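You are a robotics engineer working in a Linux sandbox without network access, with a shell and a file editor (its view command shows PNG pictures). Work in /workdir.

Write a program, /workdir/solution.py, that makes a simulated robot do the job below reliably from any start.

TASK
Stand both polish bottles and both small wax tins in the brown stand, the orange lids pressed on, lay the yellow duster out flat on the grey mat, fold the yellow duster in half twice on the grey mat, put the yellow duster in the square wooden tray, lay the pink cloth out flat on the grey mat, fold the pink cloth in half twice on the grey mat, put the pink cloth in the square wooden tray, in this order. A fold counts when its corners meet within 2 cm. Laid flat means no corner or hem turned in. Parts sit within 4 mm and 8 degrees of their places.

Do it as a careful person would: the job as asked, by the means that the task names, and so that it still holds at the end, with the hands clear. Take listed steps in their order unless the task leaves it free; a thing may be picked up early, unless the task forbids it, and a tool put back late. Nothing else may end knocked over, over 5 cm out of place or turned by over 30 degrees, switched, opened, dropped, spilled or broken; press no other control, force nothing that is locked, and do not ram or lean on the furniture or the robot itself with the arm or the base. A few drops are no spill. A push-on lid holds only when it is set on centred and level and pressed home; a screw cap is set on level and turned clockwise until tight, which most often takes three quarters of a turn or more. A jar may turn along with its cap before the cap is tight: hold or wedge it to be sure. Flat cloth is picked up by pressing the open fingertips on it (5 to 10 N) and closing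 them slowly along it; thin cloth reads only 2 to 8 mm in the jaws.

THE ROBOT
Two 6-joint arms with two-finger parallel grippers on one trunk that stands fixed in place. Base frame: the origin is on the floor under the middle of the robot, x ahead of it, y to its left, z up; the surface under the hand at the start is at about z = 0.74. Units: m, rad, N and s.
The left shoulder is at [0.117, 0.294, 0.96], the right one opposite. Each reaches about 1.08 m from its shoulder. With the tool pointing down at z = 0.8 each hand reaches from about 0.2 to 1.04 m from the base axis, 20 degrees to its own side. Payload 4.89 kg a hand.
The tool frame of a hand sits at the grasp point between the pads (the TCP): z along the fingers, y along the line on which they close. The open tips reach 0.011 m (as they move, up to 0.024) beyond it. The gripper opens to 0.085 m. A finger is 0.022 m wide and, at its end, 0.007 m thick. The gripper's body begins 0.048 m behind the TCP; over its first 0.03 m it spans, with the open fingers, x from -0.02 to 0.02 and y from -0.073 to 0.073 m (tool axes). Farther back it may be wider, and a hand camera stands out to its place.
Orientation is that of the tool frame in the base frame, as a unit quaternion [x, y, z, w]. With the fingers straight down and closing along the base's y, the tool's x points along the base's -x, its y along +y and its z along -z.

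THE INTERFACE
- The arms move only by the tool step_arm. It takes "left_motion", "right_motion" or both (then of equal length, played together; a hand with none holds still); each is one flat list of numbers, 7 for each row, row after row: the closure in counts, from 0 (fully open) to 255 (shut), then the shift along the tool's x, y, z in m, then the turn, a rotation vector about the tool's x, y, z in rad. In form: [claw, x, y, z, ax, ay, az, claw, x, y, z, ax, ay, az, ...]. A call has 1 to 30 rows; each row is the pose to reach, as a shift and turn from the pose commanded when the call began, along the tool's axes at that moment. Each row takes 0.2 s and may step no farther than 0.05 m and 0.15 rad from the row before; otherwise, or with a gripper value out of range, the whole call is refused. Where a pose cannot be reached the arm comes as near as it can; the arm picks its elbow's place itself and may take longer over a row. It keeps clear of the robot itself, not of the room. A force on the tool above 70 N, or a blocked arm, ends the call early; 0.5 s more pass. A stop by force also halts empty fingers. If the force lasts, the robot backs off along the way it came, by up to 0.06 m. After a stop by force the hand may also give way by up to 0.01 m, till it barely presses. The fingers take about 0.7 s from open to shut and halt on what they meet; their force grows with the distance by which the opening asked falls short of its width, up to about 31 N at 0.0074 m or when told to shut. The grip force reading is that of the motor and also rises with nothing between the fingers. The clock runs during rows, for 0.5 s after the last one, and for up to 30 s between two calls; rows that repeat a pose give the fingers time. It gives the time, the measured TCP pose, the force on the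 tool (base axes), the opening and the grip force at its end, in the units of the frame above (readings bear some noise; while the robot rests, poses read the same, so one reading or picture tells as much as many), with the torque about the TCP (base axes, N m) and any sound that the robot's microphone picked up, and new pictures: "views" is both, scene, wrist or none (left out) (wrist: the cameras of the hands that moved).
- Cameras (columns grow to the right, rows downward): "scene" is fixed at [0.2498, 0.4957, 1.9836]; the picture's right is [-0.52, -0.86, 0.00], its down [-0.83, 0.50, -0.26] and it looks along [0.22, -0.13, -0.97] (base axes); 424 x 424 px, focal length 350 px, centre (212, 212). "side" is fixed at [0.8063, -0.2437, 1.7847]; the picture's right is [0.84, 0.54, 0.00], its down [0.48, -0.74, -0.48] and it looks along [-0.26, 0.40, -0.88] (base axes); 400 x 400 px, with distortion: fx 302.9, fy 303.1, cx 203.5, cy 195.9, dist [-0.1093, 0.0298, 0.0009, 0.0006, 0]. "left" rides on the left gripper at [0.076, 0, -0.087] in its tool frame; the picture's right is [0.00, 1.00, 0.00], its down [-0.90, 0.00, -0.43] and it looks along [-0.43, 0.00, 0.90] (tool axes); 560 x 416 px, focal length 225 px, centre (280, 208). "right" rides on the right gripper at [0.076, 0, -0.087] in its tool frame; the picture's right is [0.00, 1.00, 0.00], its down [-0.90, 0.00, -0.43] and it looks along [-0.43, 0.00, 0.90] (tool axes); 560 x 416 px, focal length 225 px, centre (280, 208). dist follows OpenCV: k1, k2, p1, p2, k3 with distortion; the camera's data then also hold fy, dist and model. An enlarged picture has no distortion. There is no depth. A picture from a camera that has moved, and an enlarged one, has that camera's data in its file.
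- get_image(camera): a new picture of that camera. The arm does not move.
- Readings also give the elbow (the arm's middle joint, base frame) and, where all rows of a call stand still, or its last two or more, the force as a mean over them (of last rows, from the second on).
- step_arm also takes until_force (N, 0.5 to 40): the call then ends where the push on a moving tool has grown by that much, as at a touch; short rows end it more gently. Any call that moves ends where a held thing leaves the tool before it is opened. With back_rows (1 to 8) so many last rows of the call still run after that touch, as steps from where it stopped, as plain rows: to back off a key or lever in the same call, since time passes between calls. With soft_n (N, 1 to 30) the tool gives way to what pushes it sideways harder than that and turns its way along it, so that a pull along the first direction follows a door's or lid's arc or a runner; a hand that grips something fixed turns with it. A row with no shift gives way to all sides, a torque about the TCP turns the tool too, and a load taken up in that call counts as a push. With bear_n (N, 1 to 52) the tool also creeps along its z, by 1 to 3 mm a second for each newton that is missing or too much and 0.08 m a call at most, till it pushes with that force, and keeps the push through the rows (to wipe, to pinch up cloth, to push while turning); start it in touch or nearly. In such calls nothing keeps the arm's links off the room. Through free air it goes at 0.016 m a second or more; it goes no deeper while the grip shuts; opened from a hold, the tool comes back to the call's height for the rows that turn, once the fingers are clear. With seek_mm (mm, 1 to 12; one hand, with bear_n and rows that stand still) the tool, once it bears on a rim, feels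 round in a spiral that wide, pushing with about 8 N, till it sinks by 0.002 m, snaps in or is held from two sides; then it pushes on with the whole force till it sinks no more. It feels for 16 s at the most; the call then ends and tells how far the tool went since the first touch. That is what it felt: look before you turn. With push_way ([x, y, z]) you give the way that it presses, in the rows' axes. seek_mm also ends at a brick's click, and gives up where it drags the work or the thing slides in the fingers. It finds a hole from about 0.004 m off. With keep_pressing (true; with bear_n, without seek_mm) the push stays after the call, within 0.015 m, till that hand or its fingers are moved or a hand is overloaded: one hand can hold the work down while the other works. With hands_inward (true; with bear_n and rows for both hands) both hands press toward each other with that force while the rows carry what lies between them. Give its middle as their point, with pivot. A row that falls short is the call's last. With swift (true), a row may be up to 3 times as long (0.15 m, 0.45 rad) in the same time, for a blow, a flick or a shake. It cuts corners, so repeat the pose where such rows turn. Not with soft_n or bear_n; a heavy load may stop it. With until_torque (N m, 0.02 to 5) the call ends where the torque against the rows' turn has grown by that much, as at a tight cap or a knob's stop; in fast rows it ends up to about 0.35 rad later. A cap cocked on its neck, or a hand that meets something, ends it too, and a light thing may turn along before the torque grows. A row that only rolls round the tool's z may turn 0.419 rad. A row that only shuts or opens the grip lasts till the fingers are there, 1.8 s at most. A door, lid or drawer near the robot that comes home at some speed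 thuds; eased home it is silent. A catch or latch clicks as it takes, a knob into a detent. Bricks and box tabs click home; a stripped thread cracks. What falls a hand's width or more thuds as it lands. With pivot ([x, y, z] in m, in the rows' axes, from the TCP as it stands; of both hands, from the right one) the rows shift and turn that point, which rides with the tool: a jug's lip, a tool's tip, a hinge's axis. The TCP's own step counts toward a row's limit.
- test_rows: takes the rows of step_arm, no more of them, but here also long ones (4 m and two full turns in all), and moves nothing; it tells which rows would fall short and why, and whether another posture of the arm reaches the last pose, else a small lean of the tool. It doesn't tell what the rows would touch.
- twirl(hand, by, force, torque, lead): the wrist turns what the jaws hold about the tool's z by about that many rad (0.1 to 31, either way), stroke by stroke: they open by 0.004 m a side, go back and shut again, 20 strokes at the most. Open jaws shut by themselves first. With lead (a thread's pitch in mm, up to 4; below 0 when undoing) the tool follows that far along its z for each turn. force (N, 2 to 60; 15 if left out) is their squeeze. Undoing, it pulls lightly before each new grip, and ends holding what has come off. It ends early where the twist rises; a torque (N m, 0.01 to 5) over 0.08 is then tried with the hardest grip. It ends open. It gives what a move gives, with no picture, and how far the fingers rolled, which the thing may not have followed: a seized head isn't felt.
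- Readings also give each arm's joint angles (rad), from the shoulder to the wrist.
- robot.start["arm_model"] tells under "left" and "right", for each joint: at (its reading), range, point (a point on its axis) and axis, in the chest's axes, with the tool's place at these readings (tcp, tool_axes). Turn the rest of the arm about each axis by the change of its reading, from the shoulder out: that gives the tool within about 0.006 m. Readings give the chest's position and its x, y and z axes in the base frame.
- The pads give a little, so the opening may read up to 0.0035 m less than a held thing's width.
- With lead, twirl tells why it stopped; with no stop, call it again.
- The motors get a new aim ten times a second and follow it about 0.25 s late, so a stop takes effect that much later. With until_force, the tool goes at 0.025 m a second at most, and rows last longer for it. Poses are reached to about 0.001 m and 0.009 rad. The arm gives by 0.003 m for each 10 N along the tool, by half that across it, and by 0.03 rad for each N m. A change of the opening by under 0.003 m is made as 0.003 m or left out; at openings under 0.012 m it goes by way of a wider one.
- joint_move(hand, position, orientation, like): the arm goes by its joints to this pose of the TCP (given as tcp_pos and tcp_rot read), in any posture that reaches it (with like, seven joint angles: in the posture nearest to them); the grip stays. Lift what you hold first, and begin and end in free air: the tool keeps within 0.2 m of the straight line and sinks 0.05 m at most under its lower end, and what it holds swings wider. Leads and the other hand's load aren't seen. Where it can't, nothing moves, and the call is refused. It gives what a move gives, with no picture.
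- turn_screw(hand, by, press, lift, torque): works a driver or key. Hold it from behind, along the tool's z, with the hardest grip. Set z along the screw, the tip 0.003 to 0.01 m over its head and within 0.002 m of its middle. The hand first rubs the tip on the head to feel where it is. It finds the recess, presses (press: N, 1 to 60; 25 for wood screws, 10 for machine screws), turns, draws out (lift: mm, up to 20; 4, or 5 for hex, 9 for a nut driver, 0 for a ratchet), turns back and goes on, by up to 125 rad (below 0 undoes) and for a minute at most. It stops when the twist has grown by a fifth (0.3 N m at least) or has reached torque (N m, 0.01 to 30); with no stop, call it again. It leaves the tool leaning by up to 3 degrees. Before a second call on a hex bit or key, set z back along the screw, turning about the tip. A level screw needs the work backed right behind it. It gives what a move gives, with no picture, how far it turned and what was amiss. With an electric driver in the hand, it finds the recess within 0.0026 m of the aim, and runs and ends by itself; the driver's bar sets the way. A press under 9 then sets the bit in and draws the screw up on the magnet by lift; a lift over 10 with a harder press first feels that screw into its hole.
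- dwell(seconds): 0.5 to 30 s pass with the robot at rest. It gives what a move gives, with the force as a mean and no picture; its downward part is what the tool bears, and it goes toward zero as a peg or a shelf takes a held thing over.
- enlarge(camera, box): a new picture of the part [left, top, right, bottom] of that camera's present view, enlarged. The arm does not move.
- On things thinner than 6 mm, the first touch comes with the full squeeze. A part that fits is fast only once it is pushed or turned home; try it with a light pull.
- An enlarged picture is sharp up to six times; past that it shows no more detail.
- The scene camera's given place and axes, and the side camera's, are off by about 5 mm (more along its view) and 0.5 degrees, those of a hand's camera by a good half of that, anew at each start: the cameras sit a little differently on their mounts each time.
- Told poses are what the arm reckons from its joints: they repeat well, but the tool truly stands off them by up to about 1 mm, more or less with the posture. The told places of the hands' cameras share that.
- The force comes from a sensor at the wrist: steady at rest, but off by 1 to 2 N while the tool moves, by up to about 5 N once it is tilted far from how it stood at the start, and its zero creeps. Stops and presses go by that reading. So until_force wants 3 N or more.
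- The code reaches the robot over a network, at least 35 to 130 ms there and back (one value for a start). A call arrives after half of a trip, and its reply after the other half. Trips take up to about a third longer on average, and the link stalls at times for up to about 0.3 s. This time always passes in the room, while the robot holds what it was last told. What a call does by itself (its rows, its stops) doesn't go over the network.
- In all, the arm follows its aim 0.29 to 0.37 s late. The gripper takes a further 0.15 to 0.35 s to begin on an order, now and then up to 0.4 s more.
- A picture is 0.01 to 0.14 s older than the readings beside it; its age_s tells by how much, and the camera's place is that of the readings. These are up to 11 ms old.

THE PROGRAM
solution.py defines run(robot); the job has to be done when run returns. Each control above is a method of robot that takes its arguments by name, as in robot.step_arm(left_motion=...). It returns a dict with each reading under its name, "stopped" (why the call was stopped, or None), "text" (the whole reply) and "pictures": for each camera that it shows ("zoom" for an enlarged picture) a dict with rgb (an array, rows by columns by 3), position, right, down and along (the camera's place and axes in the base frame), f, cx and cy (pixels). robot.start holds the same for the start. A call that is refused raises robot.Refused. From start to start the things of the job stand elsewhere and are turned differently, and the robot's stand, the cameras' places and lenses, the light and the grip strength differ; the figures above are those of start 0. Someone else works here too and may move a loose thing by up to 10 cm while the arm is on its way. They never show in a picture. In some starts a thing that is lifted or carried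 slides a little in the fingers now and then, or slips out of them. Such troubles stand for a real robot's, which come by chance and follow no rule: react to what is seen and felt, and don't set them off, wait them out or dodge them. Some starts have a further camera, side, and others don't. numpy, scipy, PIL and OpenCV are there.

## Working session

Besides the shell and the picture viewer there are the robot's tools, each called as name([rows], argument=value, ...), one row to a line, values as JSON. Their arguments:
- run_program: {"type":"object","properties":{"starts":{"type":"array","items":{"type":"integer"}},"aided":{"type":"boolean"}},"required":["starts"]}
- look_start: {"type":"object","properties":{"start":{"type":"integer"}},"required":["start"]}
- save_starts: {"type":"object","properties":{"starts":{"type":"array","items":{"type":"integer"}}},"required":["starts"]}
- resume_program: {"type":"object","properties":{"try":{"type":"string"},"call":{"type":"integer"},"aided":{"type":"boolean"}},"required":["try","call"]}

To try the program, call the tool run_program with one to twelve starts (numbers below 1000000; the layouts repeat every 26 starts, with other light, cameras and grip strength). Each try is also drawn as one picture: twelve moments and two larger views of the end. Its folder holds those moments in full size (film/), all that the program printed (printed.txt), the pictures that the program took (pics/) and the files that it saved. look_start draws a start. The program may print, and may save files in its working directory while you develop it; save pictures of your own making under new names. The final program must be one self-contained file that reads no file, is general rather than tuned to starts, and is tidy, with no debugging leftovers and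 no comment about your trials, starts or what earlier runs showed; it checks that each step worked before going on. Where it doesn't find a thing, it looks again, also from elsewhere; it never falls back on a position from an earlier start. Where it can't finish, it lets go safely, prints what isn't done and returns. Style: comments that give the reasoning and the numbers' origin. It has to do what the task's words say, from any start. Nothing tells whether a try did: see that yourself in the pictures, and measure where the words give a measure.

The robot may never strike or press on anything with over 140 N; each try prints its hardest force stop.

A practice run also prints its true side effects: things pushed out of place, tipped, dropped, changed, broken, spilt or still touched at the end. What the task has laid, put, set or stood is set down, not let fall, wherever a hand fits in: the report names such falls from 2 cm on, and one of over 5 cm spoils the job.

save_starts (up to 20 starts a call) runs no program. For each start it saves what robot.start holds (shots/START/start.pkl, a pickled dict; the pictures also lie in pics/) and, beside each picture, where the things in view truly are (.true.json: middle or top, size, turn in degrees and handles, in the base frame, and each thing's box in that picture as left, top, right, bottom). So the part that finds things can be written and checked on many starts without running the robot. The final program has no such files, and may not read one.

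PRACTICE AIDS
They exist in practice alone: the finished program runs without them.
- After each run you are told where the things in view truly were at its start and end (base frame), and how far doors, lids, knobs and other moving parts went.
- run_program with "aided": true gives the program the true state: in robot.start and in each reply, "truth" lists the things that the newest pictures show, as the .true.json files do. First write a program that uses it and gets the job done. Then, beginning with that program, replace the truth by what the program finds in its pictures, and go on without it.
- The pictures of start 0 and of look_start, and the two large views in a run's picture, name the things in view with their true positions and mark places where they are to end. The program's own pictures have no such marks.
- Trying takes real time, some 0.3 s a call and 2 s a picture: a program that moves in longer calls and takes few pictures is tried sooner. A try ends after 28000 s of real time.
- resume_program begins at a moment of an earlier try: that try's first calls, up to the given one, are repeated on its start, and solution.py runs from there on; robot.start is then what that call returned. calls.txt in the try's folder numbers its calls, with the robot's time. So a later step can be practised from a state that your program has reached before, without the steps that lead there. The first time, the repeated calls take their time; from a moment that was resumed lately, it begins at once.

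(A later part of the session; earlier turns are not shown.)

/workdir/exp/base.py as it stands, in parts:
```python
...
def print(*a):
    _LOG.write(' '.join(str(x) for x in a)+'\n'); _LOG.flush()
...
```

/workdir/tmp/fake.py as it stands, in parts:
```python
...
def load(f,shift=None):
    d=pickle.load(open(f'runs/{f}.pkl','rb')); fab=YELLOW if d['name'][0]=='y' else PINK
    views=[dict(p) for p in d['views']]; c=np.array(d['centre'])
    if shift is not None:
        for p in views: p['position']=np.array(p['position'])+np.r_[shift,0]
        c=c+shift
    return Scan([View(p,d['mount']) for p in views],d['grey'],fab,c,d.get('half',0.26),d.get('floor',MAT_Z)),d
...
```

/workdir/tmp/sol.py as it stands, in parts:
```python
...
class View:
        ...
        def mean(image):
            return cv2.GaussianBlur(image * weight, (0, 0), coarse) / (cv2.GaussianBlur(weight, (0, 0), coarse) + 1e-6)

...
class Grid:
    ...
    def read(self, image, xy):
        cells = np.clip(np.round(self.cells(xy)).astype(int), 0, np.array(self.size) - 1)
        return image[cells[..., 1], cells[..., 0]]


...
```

```bash
cd /workdir && export PYTHONPATH=$PYTHONPATH:tmp && for d in runs/078_*; do echo "== $d"; grep -E "^scan|misfit|^FOLD|^STOW|^UNFOLD|^TROUBLE|^TAKEOUT" $d/log.txt | awk '/^scan/{s=$2 $3 " " $(11) " " $(12) " " $(13); next} /misfit/{print s, $0; next} {print "      " substr($0,1,110)}'; done 2>&1 | cut -c1-140 | grep -v "^      FOLD1" | head -170; python tmp/t48.py 078 | tail -20
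```

```text
== runs/078_start234
      FOLD2 tip 1.1 excess 0.0 [-1.  0.] -0.03 [array([ 0.  , -0.28]), array([-0.  ,  0.28])]
y8 20 e2 23   misfit [153, 128, 167, 165, 0] 31 haste 40
y9 21 e2 23   misfit [155, 139, 168, 158, 0] 28 haste 40
      STOW
y10 15 e2 21   misfit [154, 137, 172, 163, 0] 29 haste 40
      TROUBLE a hand fell short of its pose 
== runs/078_start235
      FOLD2 tip 1.1 excess 0.0 [-1.  0.] -0.03 [array([-0.  , -0.28]), array([-0.  ,  0.28])]
y10 25 e2 29   misfit [138, 131, 154, 154, 0] 9 haste 40
y11 25 e2 28   misfit [142, 134, 154, 153, 6] 17 haste 40
      STOW
y12 17 e2 20   misfit [138, 116, 163, 157, 10] 36 haste 40
      TROUBLE a pinch caught too little or too much 
      FOLD2 tip 1.1 excess 0.0 [-1.  0.] 0.0 [array([-0.  , -0.35]), array([-0.  ,  0.35])]
p6 18 e2 33   misfit [150, 148, 151, 131, 0] 23 haste 40
p7 18 e2 31   misfit [150, 123, 157, 144, 0] 30 haste 40
      STOW
p8 9 e2 15   misfit [137, 131, 156, 157, 0] 7 haste 40
== runs/078_start236
      FOLD2 tip 1.1 excess 0.0 [-0.71  0.71] 0.78 [array([-0.35, -0.  ]), array([0.57, 0.  ])]
y11 11 e2 19   misfit [139, 130, 166, 138, 0] 21 haste 40
y12 12 e2 17   misfit [140, 129, 166, 150, 0] 18 haste 40
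      STOW
y13 12 e2 13   misfit [136, 121, 166, 158, 0] 22 haste 40
== runs/078_start238
      FOLD2 tip 1.1 excess 0.0 [-1.  0.] -0.0 [array([ 0.  , -0.28]), array([-0.  ,  0.28])]
y19 31 e2 34   misfit [146, 143, 156, 151, 2] 12 haste 40
y20 31 e2 33   misfit [148, 142, 155, 157, 3] 14 haste 40
      STOW
y21 9 e2 16   misfit [147, 144, 156, 157, 3] 15 haste 40
      FOLD2 tip 1.1 excess 0.0 [-1.  0.] 0.01 [array([-0.  , -0.28]), array([0.  , 0.28])]
== runs/078_start239
      FOLD2 tip 1.1 excess 0.0 [-0. -1.] -1.58 [array([-0.  , -0.35]), array([0.  , 0.35])]
y8 48 e2 53   misfit [150, 144, 159, 153, 0] 15 haste 40
y9 47 e2 53   misfit [151, 144, 159, 153, 0] 16 haste 40
      STOW
y10 15 e2 19   misfit [145, 135, 164, 162, 3] 18 haste 40
      TROUBLE a pinch caught too little or too much 
      FOLD2 tip 1.1 excess 0.0 [-1.  0.] -0.01 [array([ 0.  , -0.28]), array([-0.  ,  0.28])]
p13 18 e2 23   misfit [152, 141, 167, 137, 4] 31 haste 40
p14 17 e2 21   misfit [152, 138, 167, 166, 0] 23 haste 40
      STOW
== runs/078_start241
      FOLD2 tip 1.1 excess 0.0 [-1.  0.] 0.01 [array([ 0.  , -0.28]), array([0.  , 0.28])]
y8 16 e2 19   misfit [155, 155, 161, 156, 0] 32 haste 0
      UNFOLD 0.152
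      FOLD2 tip 1.1 excess 0.0 [-1.  0.] -0.01 [array([-0.  , -0.28]), array([0.  , 0.28])]
y13 16 e2 44   misfit [168, 155, 159, 152, 0] 49 haste 0
      UNFOLD 0.169
      FOLD2 tip 1.1 excess 0.0 [-1.  0.] -0.01 [array([ 0.  , -0.28]), array([0.  , 0.28])]
y18 25 e2 48   misfit [175, 159, 158, 161, 0] 65 haste 0
      UNFOLD 0.18
== runs/078_start242
      TROUBLE a pinch caught too little or too much 
      FOLD2 tip 1.1 excess 0.0 [-0.71  0.71] -0.84 [array([ 0.  , -0.35]), array([-0.  ,  0.35])]
y11 15 e2 29   misfit [146, 146, 164, 145, 0] 18 haste 40
y12 14 e2 26   misfit [146, 145, 164, 147, 0] 16 haste 40
      STOW
y13 9 e2 15   misfit [146, 145, 165, 155, 0] 16 haste 40
      FOLD2 tip 1.1 excess 0.0 [-1.  0.] -0.01 [array([ 0.01, -0.35]), array([-0.  ,  0.35])]
p7 37 e2 67   misfit [166, 138, 154, 143, 0] 47 haste 40
p8 38 e2 68   misfit [164, 135, 156, 145, 0] 43 haste 40
      STOW
p9 10 e2 35   misfit [158, 128, 155, 145, 0] 33 haste 40
== runs/078_start244
      TROUBLE stopped in row 12 (right hand): the held thing left the tool; the commanded pose is now the measured o
      FOLD2 tip 1.1 excess 0.0 [-0. -1.] -0.0 [array([-0.35, -0.  ]), array([0.35, 0.01])]
y8 21 e2 31   misfit [154, 140, 161, 157, 0] 23 haste 40
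y9 21 e2 32   misfit [154, 137, 163, 156, 1] 25 haste 40
      STOW
      TROUBLE a pinch caught too little or too much 
y10 23 e2 32   misfit [155, 137, 159, 154, 0] 24 haste 40
      STOW
y11 28 e2 37   misfit [164, 141, 163, 148, 1] 43 haste 40
      FOLD2 tip 1.1 excess 0.0 [-0.71  0.71] 0.76 [array([-0.35,  0.  ]), array([ 0.35, -0.  ])]
p11 31 e2 34   misfit [149, 118, 167, 153, 0] 35 haste 40
p12 31 e2 35   misfit [148, 124, 166, 151, 0] 29 haste 40
      STOW
      TROUBLE a pinch caught too little or too much 
p13 30 e2 41   misfit [150, 116, 164, 153, 0] 38 haste 40
      STOW
p14 32 e2 51   misfit [148, 98, 160, 157, 0] 53 haste 40
== runs/078_start245
      FOLD2 tip 1.1 excess 0.0 [-0.71  0.71] 0.77 [array([-0.35,  0.  ]), array([ 0.35, -0.  ])]
y7 13 e2 17   misfit [150, 150, 162, 159, 0] 22 haste 40
y8 12 e2 17   misfit [150, 149, 161, 159, 0] 21 haste 40
      STOW
y9 14 e2 16   misfit [148, 134, 167, 160, 0] 21 haste 40
      TROUBLE a hand fell short of its pose 
      FOLD2 tip 1.1 excess 0.0 [-0.71  0.71] 0.83 [array([-0.35,  0.  ]), array([ 0.35, -0.01])]
p11 10 e2 12   misfit [151, 116, 159, 156, 0] 38 haste 40
p12 10 e2 12   misfit [151, 144, 158, 158, 0] 17 haste 40
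      STOW
p13 11 e2 20   misfit [154, 140, 156, 156, 0] 23 haste 40
== runs/078_start252
      TROUBLE the lid is not where it was
      FOLD2 tip 1.1 excess 0.0 [-1.  0.] -0.04 [array([-0.  , -0.28]), array([-0.  ,  0.28])]
y8 10 e2 18   misfit [149, 124, 158, 154, 0] 27 haste 0
      UNFOLD 0.151
      TROUBLE a pinch caught too little or too much 
      FOLD2 tip 1.1 excess 0.0 [-1.  0.] -0.05 [array([ 0.  , -0.35]), array([-0.  ,  0.35])]
== runs/078_start253
      FOLD2 tip 1.1 excess 0.0 [0. 1.] 0.01 [array([-0.35,  0.  ]), array([ 0.35, -0.  ])]
y5 22 e2 29   misfit [165, 141, 163, 163, 0] 44 haste 40
y6 21 e2 30   misfit [164, 138, 162, 156, 0] 42 haste 40
      STOW
y7 15 e2 37   misfit [165, 132, 169, 159, 0] 46 haste 40
      FOLD2 tip 1.1 excess 0.0 [0. 1.] -0.02 [array([-0.35, -0.01]), array([0.35, 0.01])]
p6 14 e2 26   misfit [152, 139, 156, 154, 0] 19 haste 40
p7 15 e2 26   misfit [153, 142, 158, 152, 0] 20 haste 40
      STOW
p8 11 e2 20   misfit [152, 137, 153, 153, 0] 19 haste 40
== runs/078_start254
      TROUBLE the lid is not where it was
      FOLD2 tip 1.1 excess 0.0 [-0.71  0.71] 0.76 [array([-0.35, -0.  ]), array([ 0.46, -0.  ])]
y12 14 e2 25   misfit [154, 132, 157, 156, 0] 24 haste 0
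      UNFOLD 0.155Traceback (most recent call last):
  File "/workdir/tmp/t48.py", line 21, in <module>
    pull=np.array([float(x) for x in re.search(r'\[(.*?)\]',act)[1].split()])
                   ~~~~~^^^
ValueError: could not convert string to float: '50,'
```

```bash
cd /workdir && cat src/50_scan.py | grep -v "# dev"
```

```text
# ---------------------------------------------------------------------------------------------
# Seeing a cloth: its outline and its height, from several views of one hand camera
# ---------------------------------------------------------------------------------------------
@dataclass(frozen=True)
class Fabric:
    name: str
    fringe: float       # by how much its colour shows it wider than it is

    def colour(self, red, blue, light):
        """By log colour ratios against the mat. Where the pink one's stripes cross it is nearly
        neutral, but twice as bright as the mat."""
        if self is YELLOW:
            return (blue < -0.55) & (red > 0.03) & (red < -0.45 * blue)
        return (red > np.where(light > 0.45, 0.035, 0.11)) & (blue > -0.085)


YELLOW, PINK = Fabric('yellow duster', 0.0), Fabric('pink cloth', 0.002)
SHORT, LONG = 0.293, 0.315      # the sides of either cloth, measured in pictures of it lying flat
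STEP = 0.002        # spacing of the points of an outline


def sweep_heights(views, cloths, grid, levels):
    """For each cell the level on which the views' fine textures agree best, and how well.

    The cloth's edge and its shadow would drown the weave, so the texture is taken apart from them.
    """
    grains = []
    for view, cloth in zip(views, cloths):
        sizes = np.array([0.00078, 0.0033]) * view.lens[0, 0] / (view.place[2] - levels[0])     # the weave's, in pixels
        grains.append((view.grain(cloth, *sizes) + view.grain(~cloth, *sizes)) * view.free())
    scores = []
    for z in levels:
        maps = [grid.draw(view, grain, z) for view, grain in zip(views, grains)]
        joint, apart = sum(maps) ** 2, sum(m * m for m in maps)
        ratios = [cv2.GaussianBlur(joint, (0, 0), window) / (cv2.GaussianBlur(apart, (0, 0), window) + 0.05)
                  for window in np.array([0.0025, 0.006]) / grid.cell]
        scores.append((sum(ratios) / 2 - 1) / (len(views) - 1))
    scores = np.array(scores)
    best = np.clip(scores.argmax(axis=0), 1, len(levels) - 2)
    samples = [np.take_along_axis(scores, (best + k)[None], 0)[0] for k in (-1, 0, 1)]
    return np.interp(best + peak_shift(*samples), np.arange(len(levels)), levels), samples[1]


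def largest_patch(mask):
    """The largest connected part of a mask, with its holes filled, and its contour in cells."""
    mask = cv2.morphologyEx(mask.astype(np.uint8), cv2.MORPH_OPEN, np.ones((3, 3), np.uint8))
    contours = cv2.findContours(mask, cv2.RETR_EXTERNAL, cv2.CHAIN_APPROX_NONE)[0]
    if not contours:
        raise Trouble('the cloth is not in view')
    contour = max(contours, key=cv2.contourArea)
    return cv2.drawContours(np.zeros_like(mask), [contour], 0, 1, -1) > 0, contour[:, 0]


@dataclass
class Corner:
    """A tip of the outline. merit, 0 to 1, tells how much it looks like a bare corner of the cloth."""
    index: int
    xy: np.ndarray
    arms: tuple     # the ways that the outline takes from here, forward and backward
    angle: float
    merit: float


def crossing(a, b):
    """Where two lines meet, each given as a point and a direction."""
    normals = np.array([across(a[1]), across(b[1])])
    return np.linalg.lstsq(normals, [normals[0] @ a[0], normals[1] @ b[0]], rcond=None)[0]


class Hem:
    """One of the four sides of a cloth that lies more or less open, or of a folded one."""

    def __init__(self, points, rim):
        self.points, self.rim = points, rim
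        core = np.float32(points[len(points) // 8:-(len(points) // 8)] * 1000)
        line = cv2.fitLine(core, cv2.DIST_L1, 0, 0.01, 0.01).ravel().astype(float)
        self.along = line[:2] * np.sign(line[:2] @ (points[-1] - points[0]))
        self.inward = across(self.along)
        self.line = (line[2:] / 1000, self.along)

    def depth(self, points):
        return (points - self.line[0]) @ self.inward

    def join(self, before, after):
        """Its ends are where its line meets those of its neighbours."""
        self.ends = np.array([crossing(before.line, self.line), crossing(self.line, after.line)])
        self.length = dist(*self.ends)
        self.middle = self.ends.mean(axis=0)

    def at(self, run):
        """The point of the outline that far along from the first end."""
        return self.points[np.argmin(np.abs((self.points - self.ends[0]) @ self.along - run))]

    def line_near(self, end):
        """The line that it follows from 25 to 75 mm off one of its ends."""
        points = self.points[np.abs(np.abs((self.points - end) @ self.along) - 0.05) < 0.025]
        return self.line if len(points) < 8 else (points.mean(axis=0), unit(points[-4:].mean(axis=0) - points[:4].mean(axis=0)))


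class Tip:
    """The outermost point of a corner. A curled one is too small for the map of heights, but its
    height shows by how far its silhouette reaches in each view."""

    def __init__(self, scan, hem, before):
        outward, near = -unit(hem.inward + before.inward), hem.ends[0]
        ways = np.array([turned(outward, angle) for angle in (-0.4, -0.2, 0, 0.2, 0.4)])
        shapes = [view.ground(silhouette, scan.floor) for view, silhouette in zip(scan.views, scan.silhouettes)]
        reaches = np.array([(shape @ ways.T).max(axis=0) for shape in shapes])
        slants = np.array([ways @ (near - view.place[:2]) / (view.place[2] - scan.floor) for view in scan.views])
        change = slants - slants.mean(axis=0)
        self.height = float(np.clip(np.sum(change * reaches) / np.sum(change ** 2), 0, 0.04))
        self.xy = np.linalg.lstsq(ways, np.mean(reaches - self.height * slants, axis=0), rcond=None)[0]
        # It falls short of where its two hems would meet. A square tip is 8 mm wide 4 mm from its end.
        self.short = (crossing(hem.line_near(near), before.line_near(near)) - self.xy) @ outward
        self.width = np.median([np.ptp(shape[shape @ outward > (shape @ outward).max() - 0.004] @ across(outward)) for shape in shapes])
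        self.curl = np.hypot(self.height, max(self.short, 0))
        self.turned_in = self.short + (self.width - self.height) / 2 > 0.011


class Scan:
    """The cloth as it lies. The outline runs anticlockwise; rim is the height just inside it."""

    def __init__(self, views, grey, fabric, centre, half, floor=MAT_Z):
        self.views, self.grey, self.fabric = views, grey, fabric
        self.grid = grid = Grid(centre, half, 0.001)
        levels = floor + np.r_[np.arange(-0.006, 0.03, 0.001), np.arange(0.03, 0.07, 0.0015)]
        cloths = [cv2.morphologyEx(fabric.colour(*view.chroma(grey)).astype(np.uint8), cv2.MORPH_CLOSE,
                                   np.ones((3, 3), np.uint8)) > 0 for view in views]
        self.floor, self.silhouettes = floor, [largest_patch(cloth)[1] for cloth in cloths]
        z, self.trust = sweep_heights(views, cloths, grid, levels)
        z = cv2.medianBlur(z.astype(np.float32), 5)
        seen = [grid.draw(view, view.free(), z) for view in views]
        votes = sum(s * grid.draw(view, np.float32(cloth), z) for view, cloth, s in zip(views, cloths, seen))
        self.mask, contour = largest_patch(cv2.GaussianBlur(votes / np.maximum(sum(seen), 1), (0, 0), 1) > 0.55)
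        self.area = self.mask.sum() * grid.cell ** 2
        self.middle = grid.points()[self.mask].mean(axis=0)
        self.height = z - self.ground(z, floor)
        self.trace(contour)
        self.corners = self.find_corners()

    def ground(self, z, floor):
        """The bare surface round the cloth as the cameras see it, so that their errors cancel."""
        gap = cv2.distanceTransform((~self.mask).astype(np.uint8), cv2.DIST_L2, 3) * self.grid.cell
        bare = (gap > 0.012) & (gap < 0.05) & (self.trust > 0.5) & (np.abs(z - floor) < 0.005)
        if bare.sum() < 2000:
            return floor
        terms = np.dstack([self.grid.points() - self.middle, np.ones(z.shape)])
        fit = least_squares(lambda c: terms[bare][::7] @ c - z[bare][::7], [0, 0, floor], loss='cauchy', f_scale=0.001)
        return terms @ fit.x

    def trace(self, contour):
        line = self.grid.xy(contour[::-1] if cv2.contourArea(contour, oriented=True) < 0 else contour)
        line = sum(np.roll(line, k, axis=0) for k in range(-2, 3)) / 5
        line = np.vstack([line, line[:1]])
        run = np.r_[0, np.cumsum(np.linalg.norm(np.diff(line, axis=0), axis=1))]
        marks = np.arange(0, run[-1] - STEP / 2, STEP)
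        self.outline = np.column_stack([np.interp(marks, run, line[:, k]) for k in (0, 1)])
        chord = np.roll(self.outline, -4, axis=0) - np.roll(self.outline, 4, axis=0)
        self.inward = across(chord.T).T / np.linalg.norm(chord, axis=1, keepdims=True)
        self.rim, self.band = self.inside(0.004, 0.012), self.inside(0.008, 0.024)

    def inside(self, near, far):
        """For each point of the outline, the cloth's height between two distances inward."""
        heights = np.median([self.grid.read(self.height, self.outline + depth * self.inward)
                             for depth in np.linspace(near, far, 5)], axis=0)
        return np.median([np.roll(heights, k) for k in range(-3, 4)], axis=0)

    def stretch(self, start, count, values=None):
        """count points of the outline (or their values) from start on; backward if count < 0."""
        values = self.outline if values is None else values
        return values[(start + np.sign(count) * np.arange(abs(count))) % len(values)]

    def find_corners(self):
        ahead, behind = (np.roll(self.outline, -k, axis=0) - self.outline for k in (9, -9))
        angles = (bearing(behind.T) - bearing(ahead.T)) % (2 * np.pi)
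        least = np.min([np.roll(angles, k) for k in range(-8, 9)], axis=0)
        corners = []
        for index in np.flatnonzero((angles == least) & (angles < 2.5)):
            arms, wobble, lines = [], 0, []
            for sense in (1, -1):
                points = self.stretch(index + 3 * sense, 15 * sense)
                arm = unit(points[-4:].mean(axis=0) - points[:4].mean(axis=0))
                wobble = max(wobble, np.ptp(points @ across(arm)))
                arms.append(arm)
                lines.append((points.mean(axis=0), arm))
            angle = (bearing(arms[1]) - bearing(arms[0])) % (2 * np.pi)
            meet = crossing(*lines)
            blunt = dist(meet, self.outline[index])
            rim = np.percentile(self.stretch(index - 14, 29, self.rim), 80)
            # A bare corner is square, sharp, straight-sided and lies low; a fold stands over 10 mm high.
            doubt = np.array([(abs(angle - np.pi / 2) - 0.12) / 0.3, (blunt - 0.004) / 0.005,
                              (wobble - 0.002) / 0.004, (rim - 0.004) / 0.005])
            merit = float(np.exp(-np.sum(np.maximum(doubt, 0) ** 2)))
            corners.append(Corner(index, meet if blunt < 0.005 else self.outline[index], tuple(arms), angle, merit))
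        return corners

    @cached_property
    def hems(self):
        """The outline cut into four, anticlockwise, at its farthest points along the diagonals."""
        tilt = np.radians(cv2.minAreaRect(np.float32(self.outline * 1000))[2])
        cuts = [int(np.argmax(self.outline @ way(tilt + (k + 0.5) * np.pi / 2))) for k in range(4)]
        counts = np.maximum((np.roll(cuts, -1) - cuts) % len(self.outline), 12) + 1
        hems = [Hem(self.stretch(cut, n), self.stretch(cut, n, self.rim)) for cut, n in zip(cuts, counts)]
        for k, hem in enumerate(hems):
            hem.join(hems[k - 1], hems[(k + 1) % 4])
        return hems

    @cached_property
    def tips(self):
        """For each side, the tip of the corner at which it begins."""
        return [Tip(self, self.hems[k], self.hems[k - 1]) for k in range(4)]

    def side(self, outward):
        """The index of the side that faces this way."""
        return int(np.argmin([hem.inward @ outward for hem in self.hems]))

    def breadth(self, k, near):
        """How far side k lies from the opposite one, at the most, within 5 cm of a point."""
        hem = self.hems[k]
        runs = np.abs((hem.points - near) @ hem.along)
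        return self.hems[k - 2].depth(hem.points[runs < runs.min() + 0.05]).max() - self.fabric.fringe

    def top_corner(self, k):
        """Of a folded cloth, the uppermost layer's corner at the beginning of side k.

        A layer's edge shades those that stick out under it. So the innermost line at which the
        brightness drops by 4 % within 2 mm is the top one's; the weave averages out along it.
        """
        z = self.floor + cv2.GaussianBlur(np.float32(np.maximum(self.height, 0)), (0, 0), 2)
        rgb = np.log(5 + np.mean([self.grid.draw(view, cv2.GaussianBlur(np.float32(view.rgb), (0, 0), 0.6), z)
                                  for view in self.views], axis=0))
        shade = np.float32(1.15 * rgb[..., 0] - 0.15 * rgb[..., 1])     # a mix in which pale stripes vanish
        runs, depths, slopes = np.linspace(-0.02, 0.02, 41), np.arange(-0.008, 0.042, 0.0005), np.linspace(-0.35, 0.35, 29)
        end, lines = self.hems[k].ends[0], []
        for hem, along in ((self.hems[k], self.hems[k].along), (self.hems[k - 1], -self.hems[k - 1].along)):
            middle = end + 0.035 * along
            points = middle + runs[:, None] * along + (depths[:, None, None] + slopes[:, None] * runs)[..., None] * hem.inward
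            inner, outer = (cv2.remap(shade, np.float32(self.grid.cells(points + step * hem.inward)).reshape(-1, len(runs), 2),
                                      None, cv2.INTER_LINEAR) for step in (0.001, -0.001))
            drops = np.clip(inner - outer, -0.08, 0.08).mean(axis=1).reshape(len(depths), -1)
            best = drops.max(axis=1)
            edges = [i for i, drop in enumerate(best) if drop >= max(0.04, best[max(i - 6, 0):i + 7].max())]
            lines.append((middle + depths[edges[-1]] * hem.inward, unit(along + slopes[drops[edges[-1]].argmax()] * hem.inward))
                         if edges else hem.line_near(end))
        return crossing(*lines)



@dataclass
class Flaw:
    """A place where a flat cloth would reach, and how far inward of it the cloth really begins."""
    xy: np.ndarray
    inward: np.ndarray
    depth: float
    offset: np.ndarray      # from the cloth's middle

    def among(self, treated):
        """Whether it has been treated before and has not got much better since."""
        same = [old for old in treated if old.inward @ self.inward > 0.8 and dist(old.offset, self.offset) < 0.06]
        return bool(same) and self.depth > min(old.depth for old in same) - 0.009


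class Sheet:
    """The rectangle that the cloth would cover if all of it lay flat.

    Where the cloth is short, either of two opposite sides could be the one that is turned in. A
    true hem lies lower than a fold, and a side that has been ironed in vain is likelier a true hem.
    """

    def __init__(self, scan, ironed=()):
        self.scan = scan
        trust = 1 / (1 + (np.maximum(scan.band, 0) / 0.007) ** 2)
        trust *= 1 + 0.35 * np.any([scan.inward @ flaw.inward > 0.9 for flaw in ironed], axis=0)
        best = -np.inf
        sides = np.array([SHORT, LONG])
        for hem, half, anchor in itertools.product(scan.hems, (sides / 2, sides[::-1] / 2), np.ndindex(2, 2)):
            axes = np.array([hem.along, hem.inward])
            local = scan.outline @ axes.T
            low, high = np.percentile(local, [6, 94], axis=0)
            middle = np.where(anchor, high - half, low + half)
            out = (np.abs(local - middle) - half).max(axis=1)
            score = trust @ np.exp(-(out / 0.004) ** 2) - 2 * np.sum(out > 0.007)
            if score > best:
                best, self.axes, self.half, self.middle, self.beyond = score, axes, half, middle @ axes, out.max()

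    def clip(self, xy, margin):
        return self.middle + np.clip(self.axes @ (xy - self.middle), margin - self.half, self.half - margin) @ self.axes

    def flaws(self, ironed, leeway):
        """Deepest first, 7 cm apart. A hem that is turned in is short by 20 mm or more, a corner by
        10 mm and blunt. One that has been ironed may still curl up, and be short by up to 15 mm."""
        runs = np.linspace(-1, 1, 13)
        spots = {(a, b) for run in runs for end in (-1, 1) for a, b in ((run, end), (end, run))}
        found = []
        for spot in sorted(spots):
            xy = self.middle + (self.half * spot) @ self.axes
            edge = self.scan.outline[np.argmin(np.linalg.norm(self.scan.outline - xy, axis=1))]
            flaw = Flaw(xy, unit(edge - xy), dist(edge, xy), xy - self.middle)
            limit = 0.0155 if any(dist(old.offset, flaw.offset) < 0.05 for old in ironed) else 0.012
            if any(tip.turned_in and dist(tip.xy, xy) < 0.03 for tip in self.scan.tips):
                limit = 0.009
            if flaw.depth > limit + leeway and not self.scan.grid.read(self.scan.mask, xy):
                found.append(flaw)
        flaws = []
        for flaw in sorted(found, key=lambda flaw: -flaw.depth):
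            if all(dist(flaw.xy + flaw.depth * flaw.inward, other.xy + other.depth * other.inward) > 0.07 for other in flaws):
                flaws.append(flaw)
        return flaws
```

```bash
cd /workdir; cat tmp/t48.py; grep -h "^FOLD1" runs/078_*/log.txt | cut -c1-90
```

```text
import sys,glob,re,ast,pickle,numpy as np
from collections import defaultdict
S=defaultdict(list)
for run in sys.argv[1:]:
  for d in sorted(glob.glob('runs/%s_*'%run)):
    L=open(d+'/log.txt').read().replace('array','').split('\n'); act=None; hist=['']*4; name=None; shown=False
    for l in L:
        if re.match('ONE|PAIR|UNFOLD',l): act=l
        elif l.startswith('TROUBLE'): act=None
        elif re.match('FOLD1|IRON|DRAG',l): act=l
        elif re.match('[A-Z]{3}',l): act=None
        elif l.startswith('scan') and '[[' in l:
            c=np.array(ast.literal_eval(l[l.index('[['):])); w=l.split(); op=float(w[w.index('open')+1])
            if w[1]!=name: name=w[1]; hist=['']*4; shown=False
            if act and act[:3] in('ONE','PAI','UNF'):
                p=pickle.load(open('%s/scan_%s%02d.pkl'%(d,w[1],int(w[2])),'rb')); h=np.array(p['hung'])
                if act[:3]=='ONE':
                    for i in range(4):
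                        if np.linalg.norm(c[i,:2]-h)<0.06: hist[i]+='o'
                elif act[:3]=='PAI':
                    pull=np.array([float(x) for x in re.search(r'\[(.*?)\]',act)[1].split()])
                    whole='True' in act
                    for i in range(4):
                        if (c[i,:2]-h)@pull>-0.03 and abs((c[i,:2]-h)@[-pull[1],pull[0]])<0.19: hist[i]+='P' if whole else 'p'
            sides=sorted(np.linalg.norm(c[i,:2]-c[(i+1)%4,:2]) for i in range(4))
            if op>0.93 and not shown:
                shown=True
                print(d[-3:],w[1]+w[2].ljust(2),'open',op,' '.join('%2d%-4s'%((c[i,2]-0.742)*1000,hist[i]) for i in range(4)))
                for i in range(4): S['held' if hist[i] else 'never'].append((c[i,2]-0.742)*1000)
            if act and act[:5]=='FOLD1':
                for i in range(4): S['F held' if hist[i] else 'F never'].append((prev[i,2]-0.742)*1000)
            act=None; prev=c
for k,v in S.items(): print(k,len(v),np.percentile(v,[10,25,50,75,90]).round())
FOLD1 tip 1.1 curls [0, 4, 3, 2] upper [4, 3] [-0. -1.] -1.57 [array([0., 0.]), array([0.,
FOLD1 tip 1.1 curls [2, 0, 8, 8] upper [8, 8] [0. 1.] -0.0 [array([0., 0.]), array([0., 0.
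FOLD1 tip 1.1 curls [5, 0, 1, 5] upper [1, 5] [0. 1.] 0.01 [array([0.11, 0.  ]), array([0.
FOLD1 tip 1.1 curls [5, 2, 1, 0] upper [1, 0] [-1.  0.] 0.01 [array([0., 0.]), array([-0.,
FOLD1 tip 1.1 curls [10, 12, 5, 13] upper [12, 5] [0. 1.] 0.04 [array([ 0.28, -0.  ]), arr
FOLD1 tip 1.1 curls [2, 7, 3, 5] upper [3, 5] [-0. -1.] 1.61 [array([ 0., -0.]), array([-0
FOLD1 tip 1.1 curls [5, 11, 10, 16] upper [5, 16] [-0. -1.] 0.1 [array([ 0., -0.]), array(
FOLD1 tip 1.1 curls [6, 0, 12, 6] upper [6, 6] [-0. -1.] 0.03 [array([ 0., -0.]), array([0
FOLD1 tip 1.1 curls [1, 4, 0, 2] upper [1, 2] [-0. -1.] 0.05 [array([ 0., -0.]), array([0.
FOLD1 tip 1.1 curls [3, 1, 0, 0] upper [0, 0] [0. 1.] -1.52 [array([0., 0.]), array([0., 0
FOLD1 tip 1.1 curls [2, 0, 0, 7] upper [0, 7] [0. 1.] -1.5 [array([0., 0.]), array([0., 0.
FOLD1 tip 1.1 curls [5, 10, 0, 2] upper [5, 10] [-0. -1.] -1.55 [array([0., 0.]), array([0
FOLD1 tip 1.1 curls [1, 9, 2, 7] upper [1, 9] [-0. -1.] -1.46 [array([0., 0.]), array([0.0
FOLD1 tip 1.1 curls [6, 10, 19, 2] upper [6, 2] [-1.  0.] -0.02 [array([0., 0.]), array([-
FOLD1 tip 1.1 curls [11, 2, 1, 2] upper [11, 2] [-1.  0.] -0.0 [array([0., 0.]), array([0.
FOLD1 tip 1.1 curls [5, 2, 5, 1] upper [5, 1] [-1.  0.] 0.0 [array([0., 0.]), array([0., 0
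FOLD1 tip 1.1 curls [6, 2, 1, 22] upper [1, 22] [-1.  0.] 1.49 [array([0., 0.]), array([0.
FOLD1 tip 1.1 curls [13, 7, 0, 0] upper [13, 0] [-0. -1.] 0.03 [array([ 0., -0.]), array([
FOLD1 tip 1.1 curls [9, 4, 3, 0] upper [4, 3] [-0. -1.] -1.67 [array([0., 0.]), array([-0.
FOLD1 tip 1.1 curls [0, 6, 0, 6] upper [0, 6] [-1.  0.] 0.01 [array([0., 0.]), array([-0.,
FOLD1 tip 1.1 curls [3, 2, 2, 4] upper [3, 4] [-1.  0.] -0.06 [array([0., 0.]), array([-0.
FOLD1 tip 1.1 curls [4, 1, 4, 0] upper [4, 0] [-1.  0.] -0.12 [array([0., 0.]), array([-0.
FOLD1 tip 1.1 curls [22, 12, 15, 9] upper [15, 9] [-0.71  0.71] 0.77 [array([0., 0.]), arr
```

```bash
cd /workdir && export PYTHONPATH=$PYTHONPATH:tmp && tail -12 runs/078_start239/log.txt | cut -c1-260; ls runs/078_start239 | grep -v scan_ ; grep -B8 -A2 "fell short" runs/078_start234/log.txt runs/078_start245/log.txt -h | cut -c1-230; sed -i 's/pull=np.array(\[float(x) for x in re.search(r.\\\[(\.\*?)\\\].,act)\[1\].split()\])/pull=np.array([float(x) for x in re.findall(r"\\[(.*?)\\]",act)[-1].split()])/' tmp/t48.py; python tmp/t48.py 078 | tail -32
```

```text
scan p 14 1284.4 3298 area 0.0240 open 0.27 e1 17 e2 21 [0.0, 0.06, 0.04, 0.01, 0.0, 0.0, 0.0] [[0.769, 0.343, 0.743], [0.763, 0.332, 0.745], [0.757, 0.33, 0.755], [0.767, 0.323, 0.743]]
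  misfit [152, 138, 167, 166, 0] 23 haste 40
box (0.884911835193634, array([ 0.85 , -0.008]), array([0.0523, 0.9986]))
STOW
  plans 3 0.11
  bear 1299.2 [(0.7409, 4.81)]
  shut 1303.3 [(0.745, 6.69, 0.0101)]
  lifted 1304.8 [(0.0091, 30.1)]
  laid 1312.7 [0.0091]
FAILED the pink cloth is not in the tray
  getclear 0.0013039721383747288 right 5
end 1321.5 3392.821036338806
cal_left.pkl
cal_right.pkl
calls.txt
film
film.png
log.txt
pics
printed.txt
rig.pkl
solution.py
  flaws 0.003 [(0.094, -66), (0.086, -135), (0.079, -33), (0.03, 4), (0.028, -136)]
  plans 72 1.88
PAIR 0.98 True 0.19 0.19 insets [49, 48] [-1.  0.] plain 0.34
  travel -0.015 1
  bear 910.4 [(0.7425, 4.89), (0.7419, 3.98)]
  shut 918.9 [(0.7442, 6.26, 0.0024), (0.7433, 6.31, 0.0024)]
  lifted 920.5 [(0.0024, 10.6), (0.0024, 11.3)]
  !! 923.2 ['left hand out of reach, approached as far as the arm can: row 10 (row 10: the arm would meet the other arm; short by 0.017 m and 0.035 rad)']
TROUBLE a hand fell short of its pose 
scan p 6 945.6 2555 area 0.0268 open 0.30 e1 83 e2 268 [0.03, 0.0, 0.0, 0.0, 0.0] [[0.468, 0.27, 0.743], [0.685, 0.334, 0.747], [0.671, 0.415, 0.757], [0.423, 0.314, 0.746]]
  flaws 0.003 [(0.186, -68), (0.184, -94), (0.184, -80), (0.051, 173), (0.027, 142)]
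--
  plans 0 inf
  plans 0 inf
  plans 60 1.77
PAIR 0.09 False 0.13 0.21 insets [87, 45] [1. 0.] plain 0.44
  bear 766.3 [(0.7422, 4.64), (0.7428, 4.11)]
  shut 774.8 [(0.7436, 7.38, 0.0031), (0.7449, 7.08, 0.0036)]
  lifted 776.3 [(0.0028, 10.3), (0.002, 3.2)]
  !! 779.0 ['right hand out of reach, approached as far as the arm can: row 10 (row 10: the arm would meet the other arm; short by 0.032 m and 0.035 rad)']
TROUBLE a hand fell short of its pose 
scan p 4 802.7 2308 area 0.0198 open 0.23 e1 101 e2 222 [0.0, 0.0, 0.0, 0.0, 0.0, 0.0, 0.0, 0.0] [[0.5, 0.35, 0.744], [0.465, 0.255, 0.743], [0.652, 0.374, 0.743], [0.615, 0.378, 0.743]]
  flaws 0.007 [(0.239, -52), (0.19, -49), (0.069, 20), (0.038, -90), (0.035, 139), (0.018, 131)]
234 y4  open 0.96  1      1o     1P     1P   
234 p10 open 0.95  3pp    1pp    1popp 11pp  
235 y5  open 0.97  7pP    1pP    4      1op  
235 p4  open 0.99  4P     1      1      1oP  
236 y5  open 0.97  1p     1P     4pP    5    
236 p11 open 0.98  8pop   1p     8opop  1    
238 y5  open 0.97  1Pp    1op    1o     1oP  
238 p4  open 0.99  1p     6p     3op    1op  
239 y4  open 0.95 10p    10p     4p    17p   
239 p11 open 0.96  2P    14pPp   2p     5oPP 
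241 y4  open 0.97  1P     6o     1p     2pP  
242 y7  open 0.99  7Pp    9p     1      3P   
242 p3  open 0.99  1p    13p     1      3o   
244 y5  open 0.97  8p    16p     1      5o   
244 p4  open 0.97 10p     7pp    1      6o   
245 y5  open 0.98  6pP    1P     5      1p   
245 p8  open 0.95  1p    22op    1p     1op  
252 y6  open 0.98 14p     1P     1pP    1pp  
253 y3  open 0.99  1p     4p     1o     1    
253 p3  open 0.98  1p     1p     1      1o   
254 y7  open 0.97  8      5o     4p    10op  
never 14 [1. 1. 1. 3. 5.]
held 70 [ 1.  1.  2.  7. 10.]
F never 11 [1. 1. 1. 3. 5.]
F held 81 [ 1.  1.  2.  7. 14.]
```

```bash
cd /workdir && export PYTHONPATH=$PYTHONPATH:tmp && cat > tmp/t60.py <<'EOF'
"""flat-state curl (true z, seen) by final layer against that corner's error"""
import sys,glob,re,ast,pickle,numpy as np
rot=lambda v,a: np.array([np.cos(a)*v[0]-np.sin(a)*v[1],np.sin(a)*v[0]+np.cos(a)*v[1]])
rows=[]
for run in sys.argv[1:]:
  for d in sorted(glob.glob('runs/%s_*'%run)):
    L=open(d+'/log.txt').read().replace('array','').split('\n'); act=None; upper=None
    for l in L:
        if re.match('FOLD',l): act=l.split()[0]; line=l
        elif re.match('[A-Z]{3}',l): act=None
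        elif l.startswith('scan') and '[[' in l:
            c=np.array(ast.literal_eval(l[l.index('[['):])); w=l.split()
            if act:
                try:
                    p=pickle.load(open('%s/scan_%s%02d.pkl'%(d,w[1],int(w[2])),'rb')); u=np.array(p['open_side'],float); v=np.array([-u[1],u[0]])
                    turn=float(re.search(r'(\S+) \[\(\[',line)[1]); tip=float(re.search(r'tip (\S+)',line)[1])
                except Exception as e: act=None; prev=c; continue
                lead=(prev[:,:2]-prev[:,:2].mean(0))@rot(-u,-turn)>0
                if act=='FOLD1':
                    upper=~lead if lead.sum()==2 else None; z0=(prev[:,2]-0.742)*1000
                elif upper is not None and lead.sum()==2:
                    try: order=[np.flatnonzero((upper==a)&(lead==b))[0] for a,b in ((1,1),(0,1),(0,0),(1,0))]
                    except IndexError: act=None; prev=c; continue
                    sv=np.sign((c[:,:2].mean(0)-np.array(p['centre']))@v)
                    q=(c[order,:2]-c[:,:2].mean(0))@np.array([u,v*sv]).T*1000
                    xy=np.linalg.norm(q[:,None]-q,axis=2).max()
                    rows.append((run,d[-3:],w[1]+w[2],tip,z0[order],q,xy))
            prev=c; act=None
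pickle.dump(rows,open('tmp/t60.pkl','wb'))
for k in range(4):
    print('layer',k+1)
    for lo,hi in ((0,5),(5,9),(9,14),(14,40)):
        s=[r for r in rows if lo<=r[4][k]<hi]
        if s: print('  curl',lo,hi,'n',len(s),'xy med %.0f'%np.median([r[6] for r in s]),'ok',sum(r[6]<=20.5 for r in s),'u',[int(r[5][k,0]) for r in s][:14])
s=[r for r in rows if r[4][0]<9 and r[4][3]<9]
print(len(rows),len(s))
for h in (-10,-7,-4,0,4):
    e=[np.linalg.norm((q:=r[5]+np.array([[0,0],[0,0],[h,0],[h,0]]))[:,None]-q,axis=2).max() for r in s]
    print('h',h,'ok',sum(x<=20.5 for x in e),'<=25',sum(x<=25.5 for x in e),'mean %.1f'%np.mean(e))
for h in (-4,-2,2):
    e=[np.linalg.norm((q:=r[5]+np.array([[0,0],[h,0],[2*h,0],[3*h,0]]))[:,None]-q,axis=2).max() for r in s]
    print('per layer',h,'ok',sum(x<=20.5 for x in e),'<=25',sum(x<=25.5 for x in e),'mean %.1f'%np.mean(e))
print(np.mean([r[5] for r in s],axis=0).T.round(1),np.std([r[5] for r in s],axis=0).T.round(1))
EOF
python tmp/t60.py 072 075 076 077 078
```

```text
layer 1
  curl 0 5 n 26 xy med 26 ok 6 u [-28, -11, -3, -6, 0, -13, -11, -2, -14, -9, -1, -3, 3, 7]
  curl 5 9 n 5 xy med 25 ok 1 u [-8, -4, -12, -4, -9]
  curl 9 14 n 9 xy med 28 ok 2 u [-11, -19, -4, -17, -9, -3, -34, -14, 4]
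  curl 14 40 n 8 xy med 38 ok 2 u [-15, 2, -28, -22, -25, -34, -4, -7]
layer 2
  curl 0 5 n 31 xy med 26 ok 8 u [-3, 2, 0, 1, 4, 4, 6, 3, 5, 7, 7, 4, 11, 4]
  curl 5 9 n 6 xy med 21 ok 3 u [7, 0, 1, -2, 2, 0]
  curl 9 14 n 7 xy med 37 ok 0 u [-10, -7, 7, 16, 0, 7, 12]
  curl 14 40 n 4 xy med 27 ok 0 u [-1, -6, -10, -3]
layer 3
  curl 0 5 n 28 xy med 26 ok 7 u [9, 12, 24, 8, 9, 12, 14, 2, 0, 14, 1, 6, 10, 0]
  curl 5 9 n 5 xy med 28 ok 1 u [5, 11, 10, 15, 13]
  curl 9 14 n 9 xy med 37 ok 2 u [18, 18, 12, 6, 1, 15, 4, 14, 7]
  curl 14 40 n 6 xy med 24 ok 1 u [15, 0, -1, -12, 9, 0]
layer 4
  curl 0 5 n 33 xy med 25 ok 9 u [0, -4, -3, -4, 3, 2, 0, -4, -9, -2, 2, 13, -1, 0]
  curl 5 9 n 7 xy med 28 ok 1 u [-9, -4, 5, 3, 8, -2, 0]
  curl 9 14 n 5 xy med 32 ok 0 u [12, -9, -8, -5, 7]
  curl 14 40 n 3 xy med 26 ok 1 u [-3, 4, -15]
48 27
h -10 ok 8 <=25 14 mean 25.5
h -7 ok 8 <=25 16 mean 25.1
h -4 ok 8 <=25 16 mean 25.3
h 0 ok 6 <=25 14 mean 26.2
h 4 ok 5 <=25 13 mean 27.5
per layer -4 ok 5 <=25 15 mean 25.7
per layer -2 ok 7 <=25 17 mean 25.3
per layer 2 ok 5 <=25 13 mean 27.8
[[-7.8  2.5  8.1 -2.8]
 [ 1.9 -0.1 -1.5 -0.3]] [[7.  7.6 8.7 6.3]
 [4.5 5.  6.2 4.9]]
```

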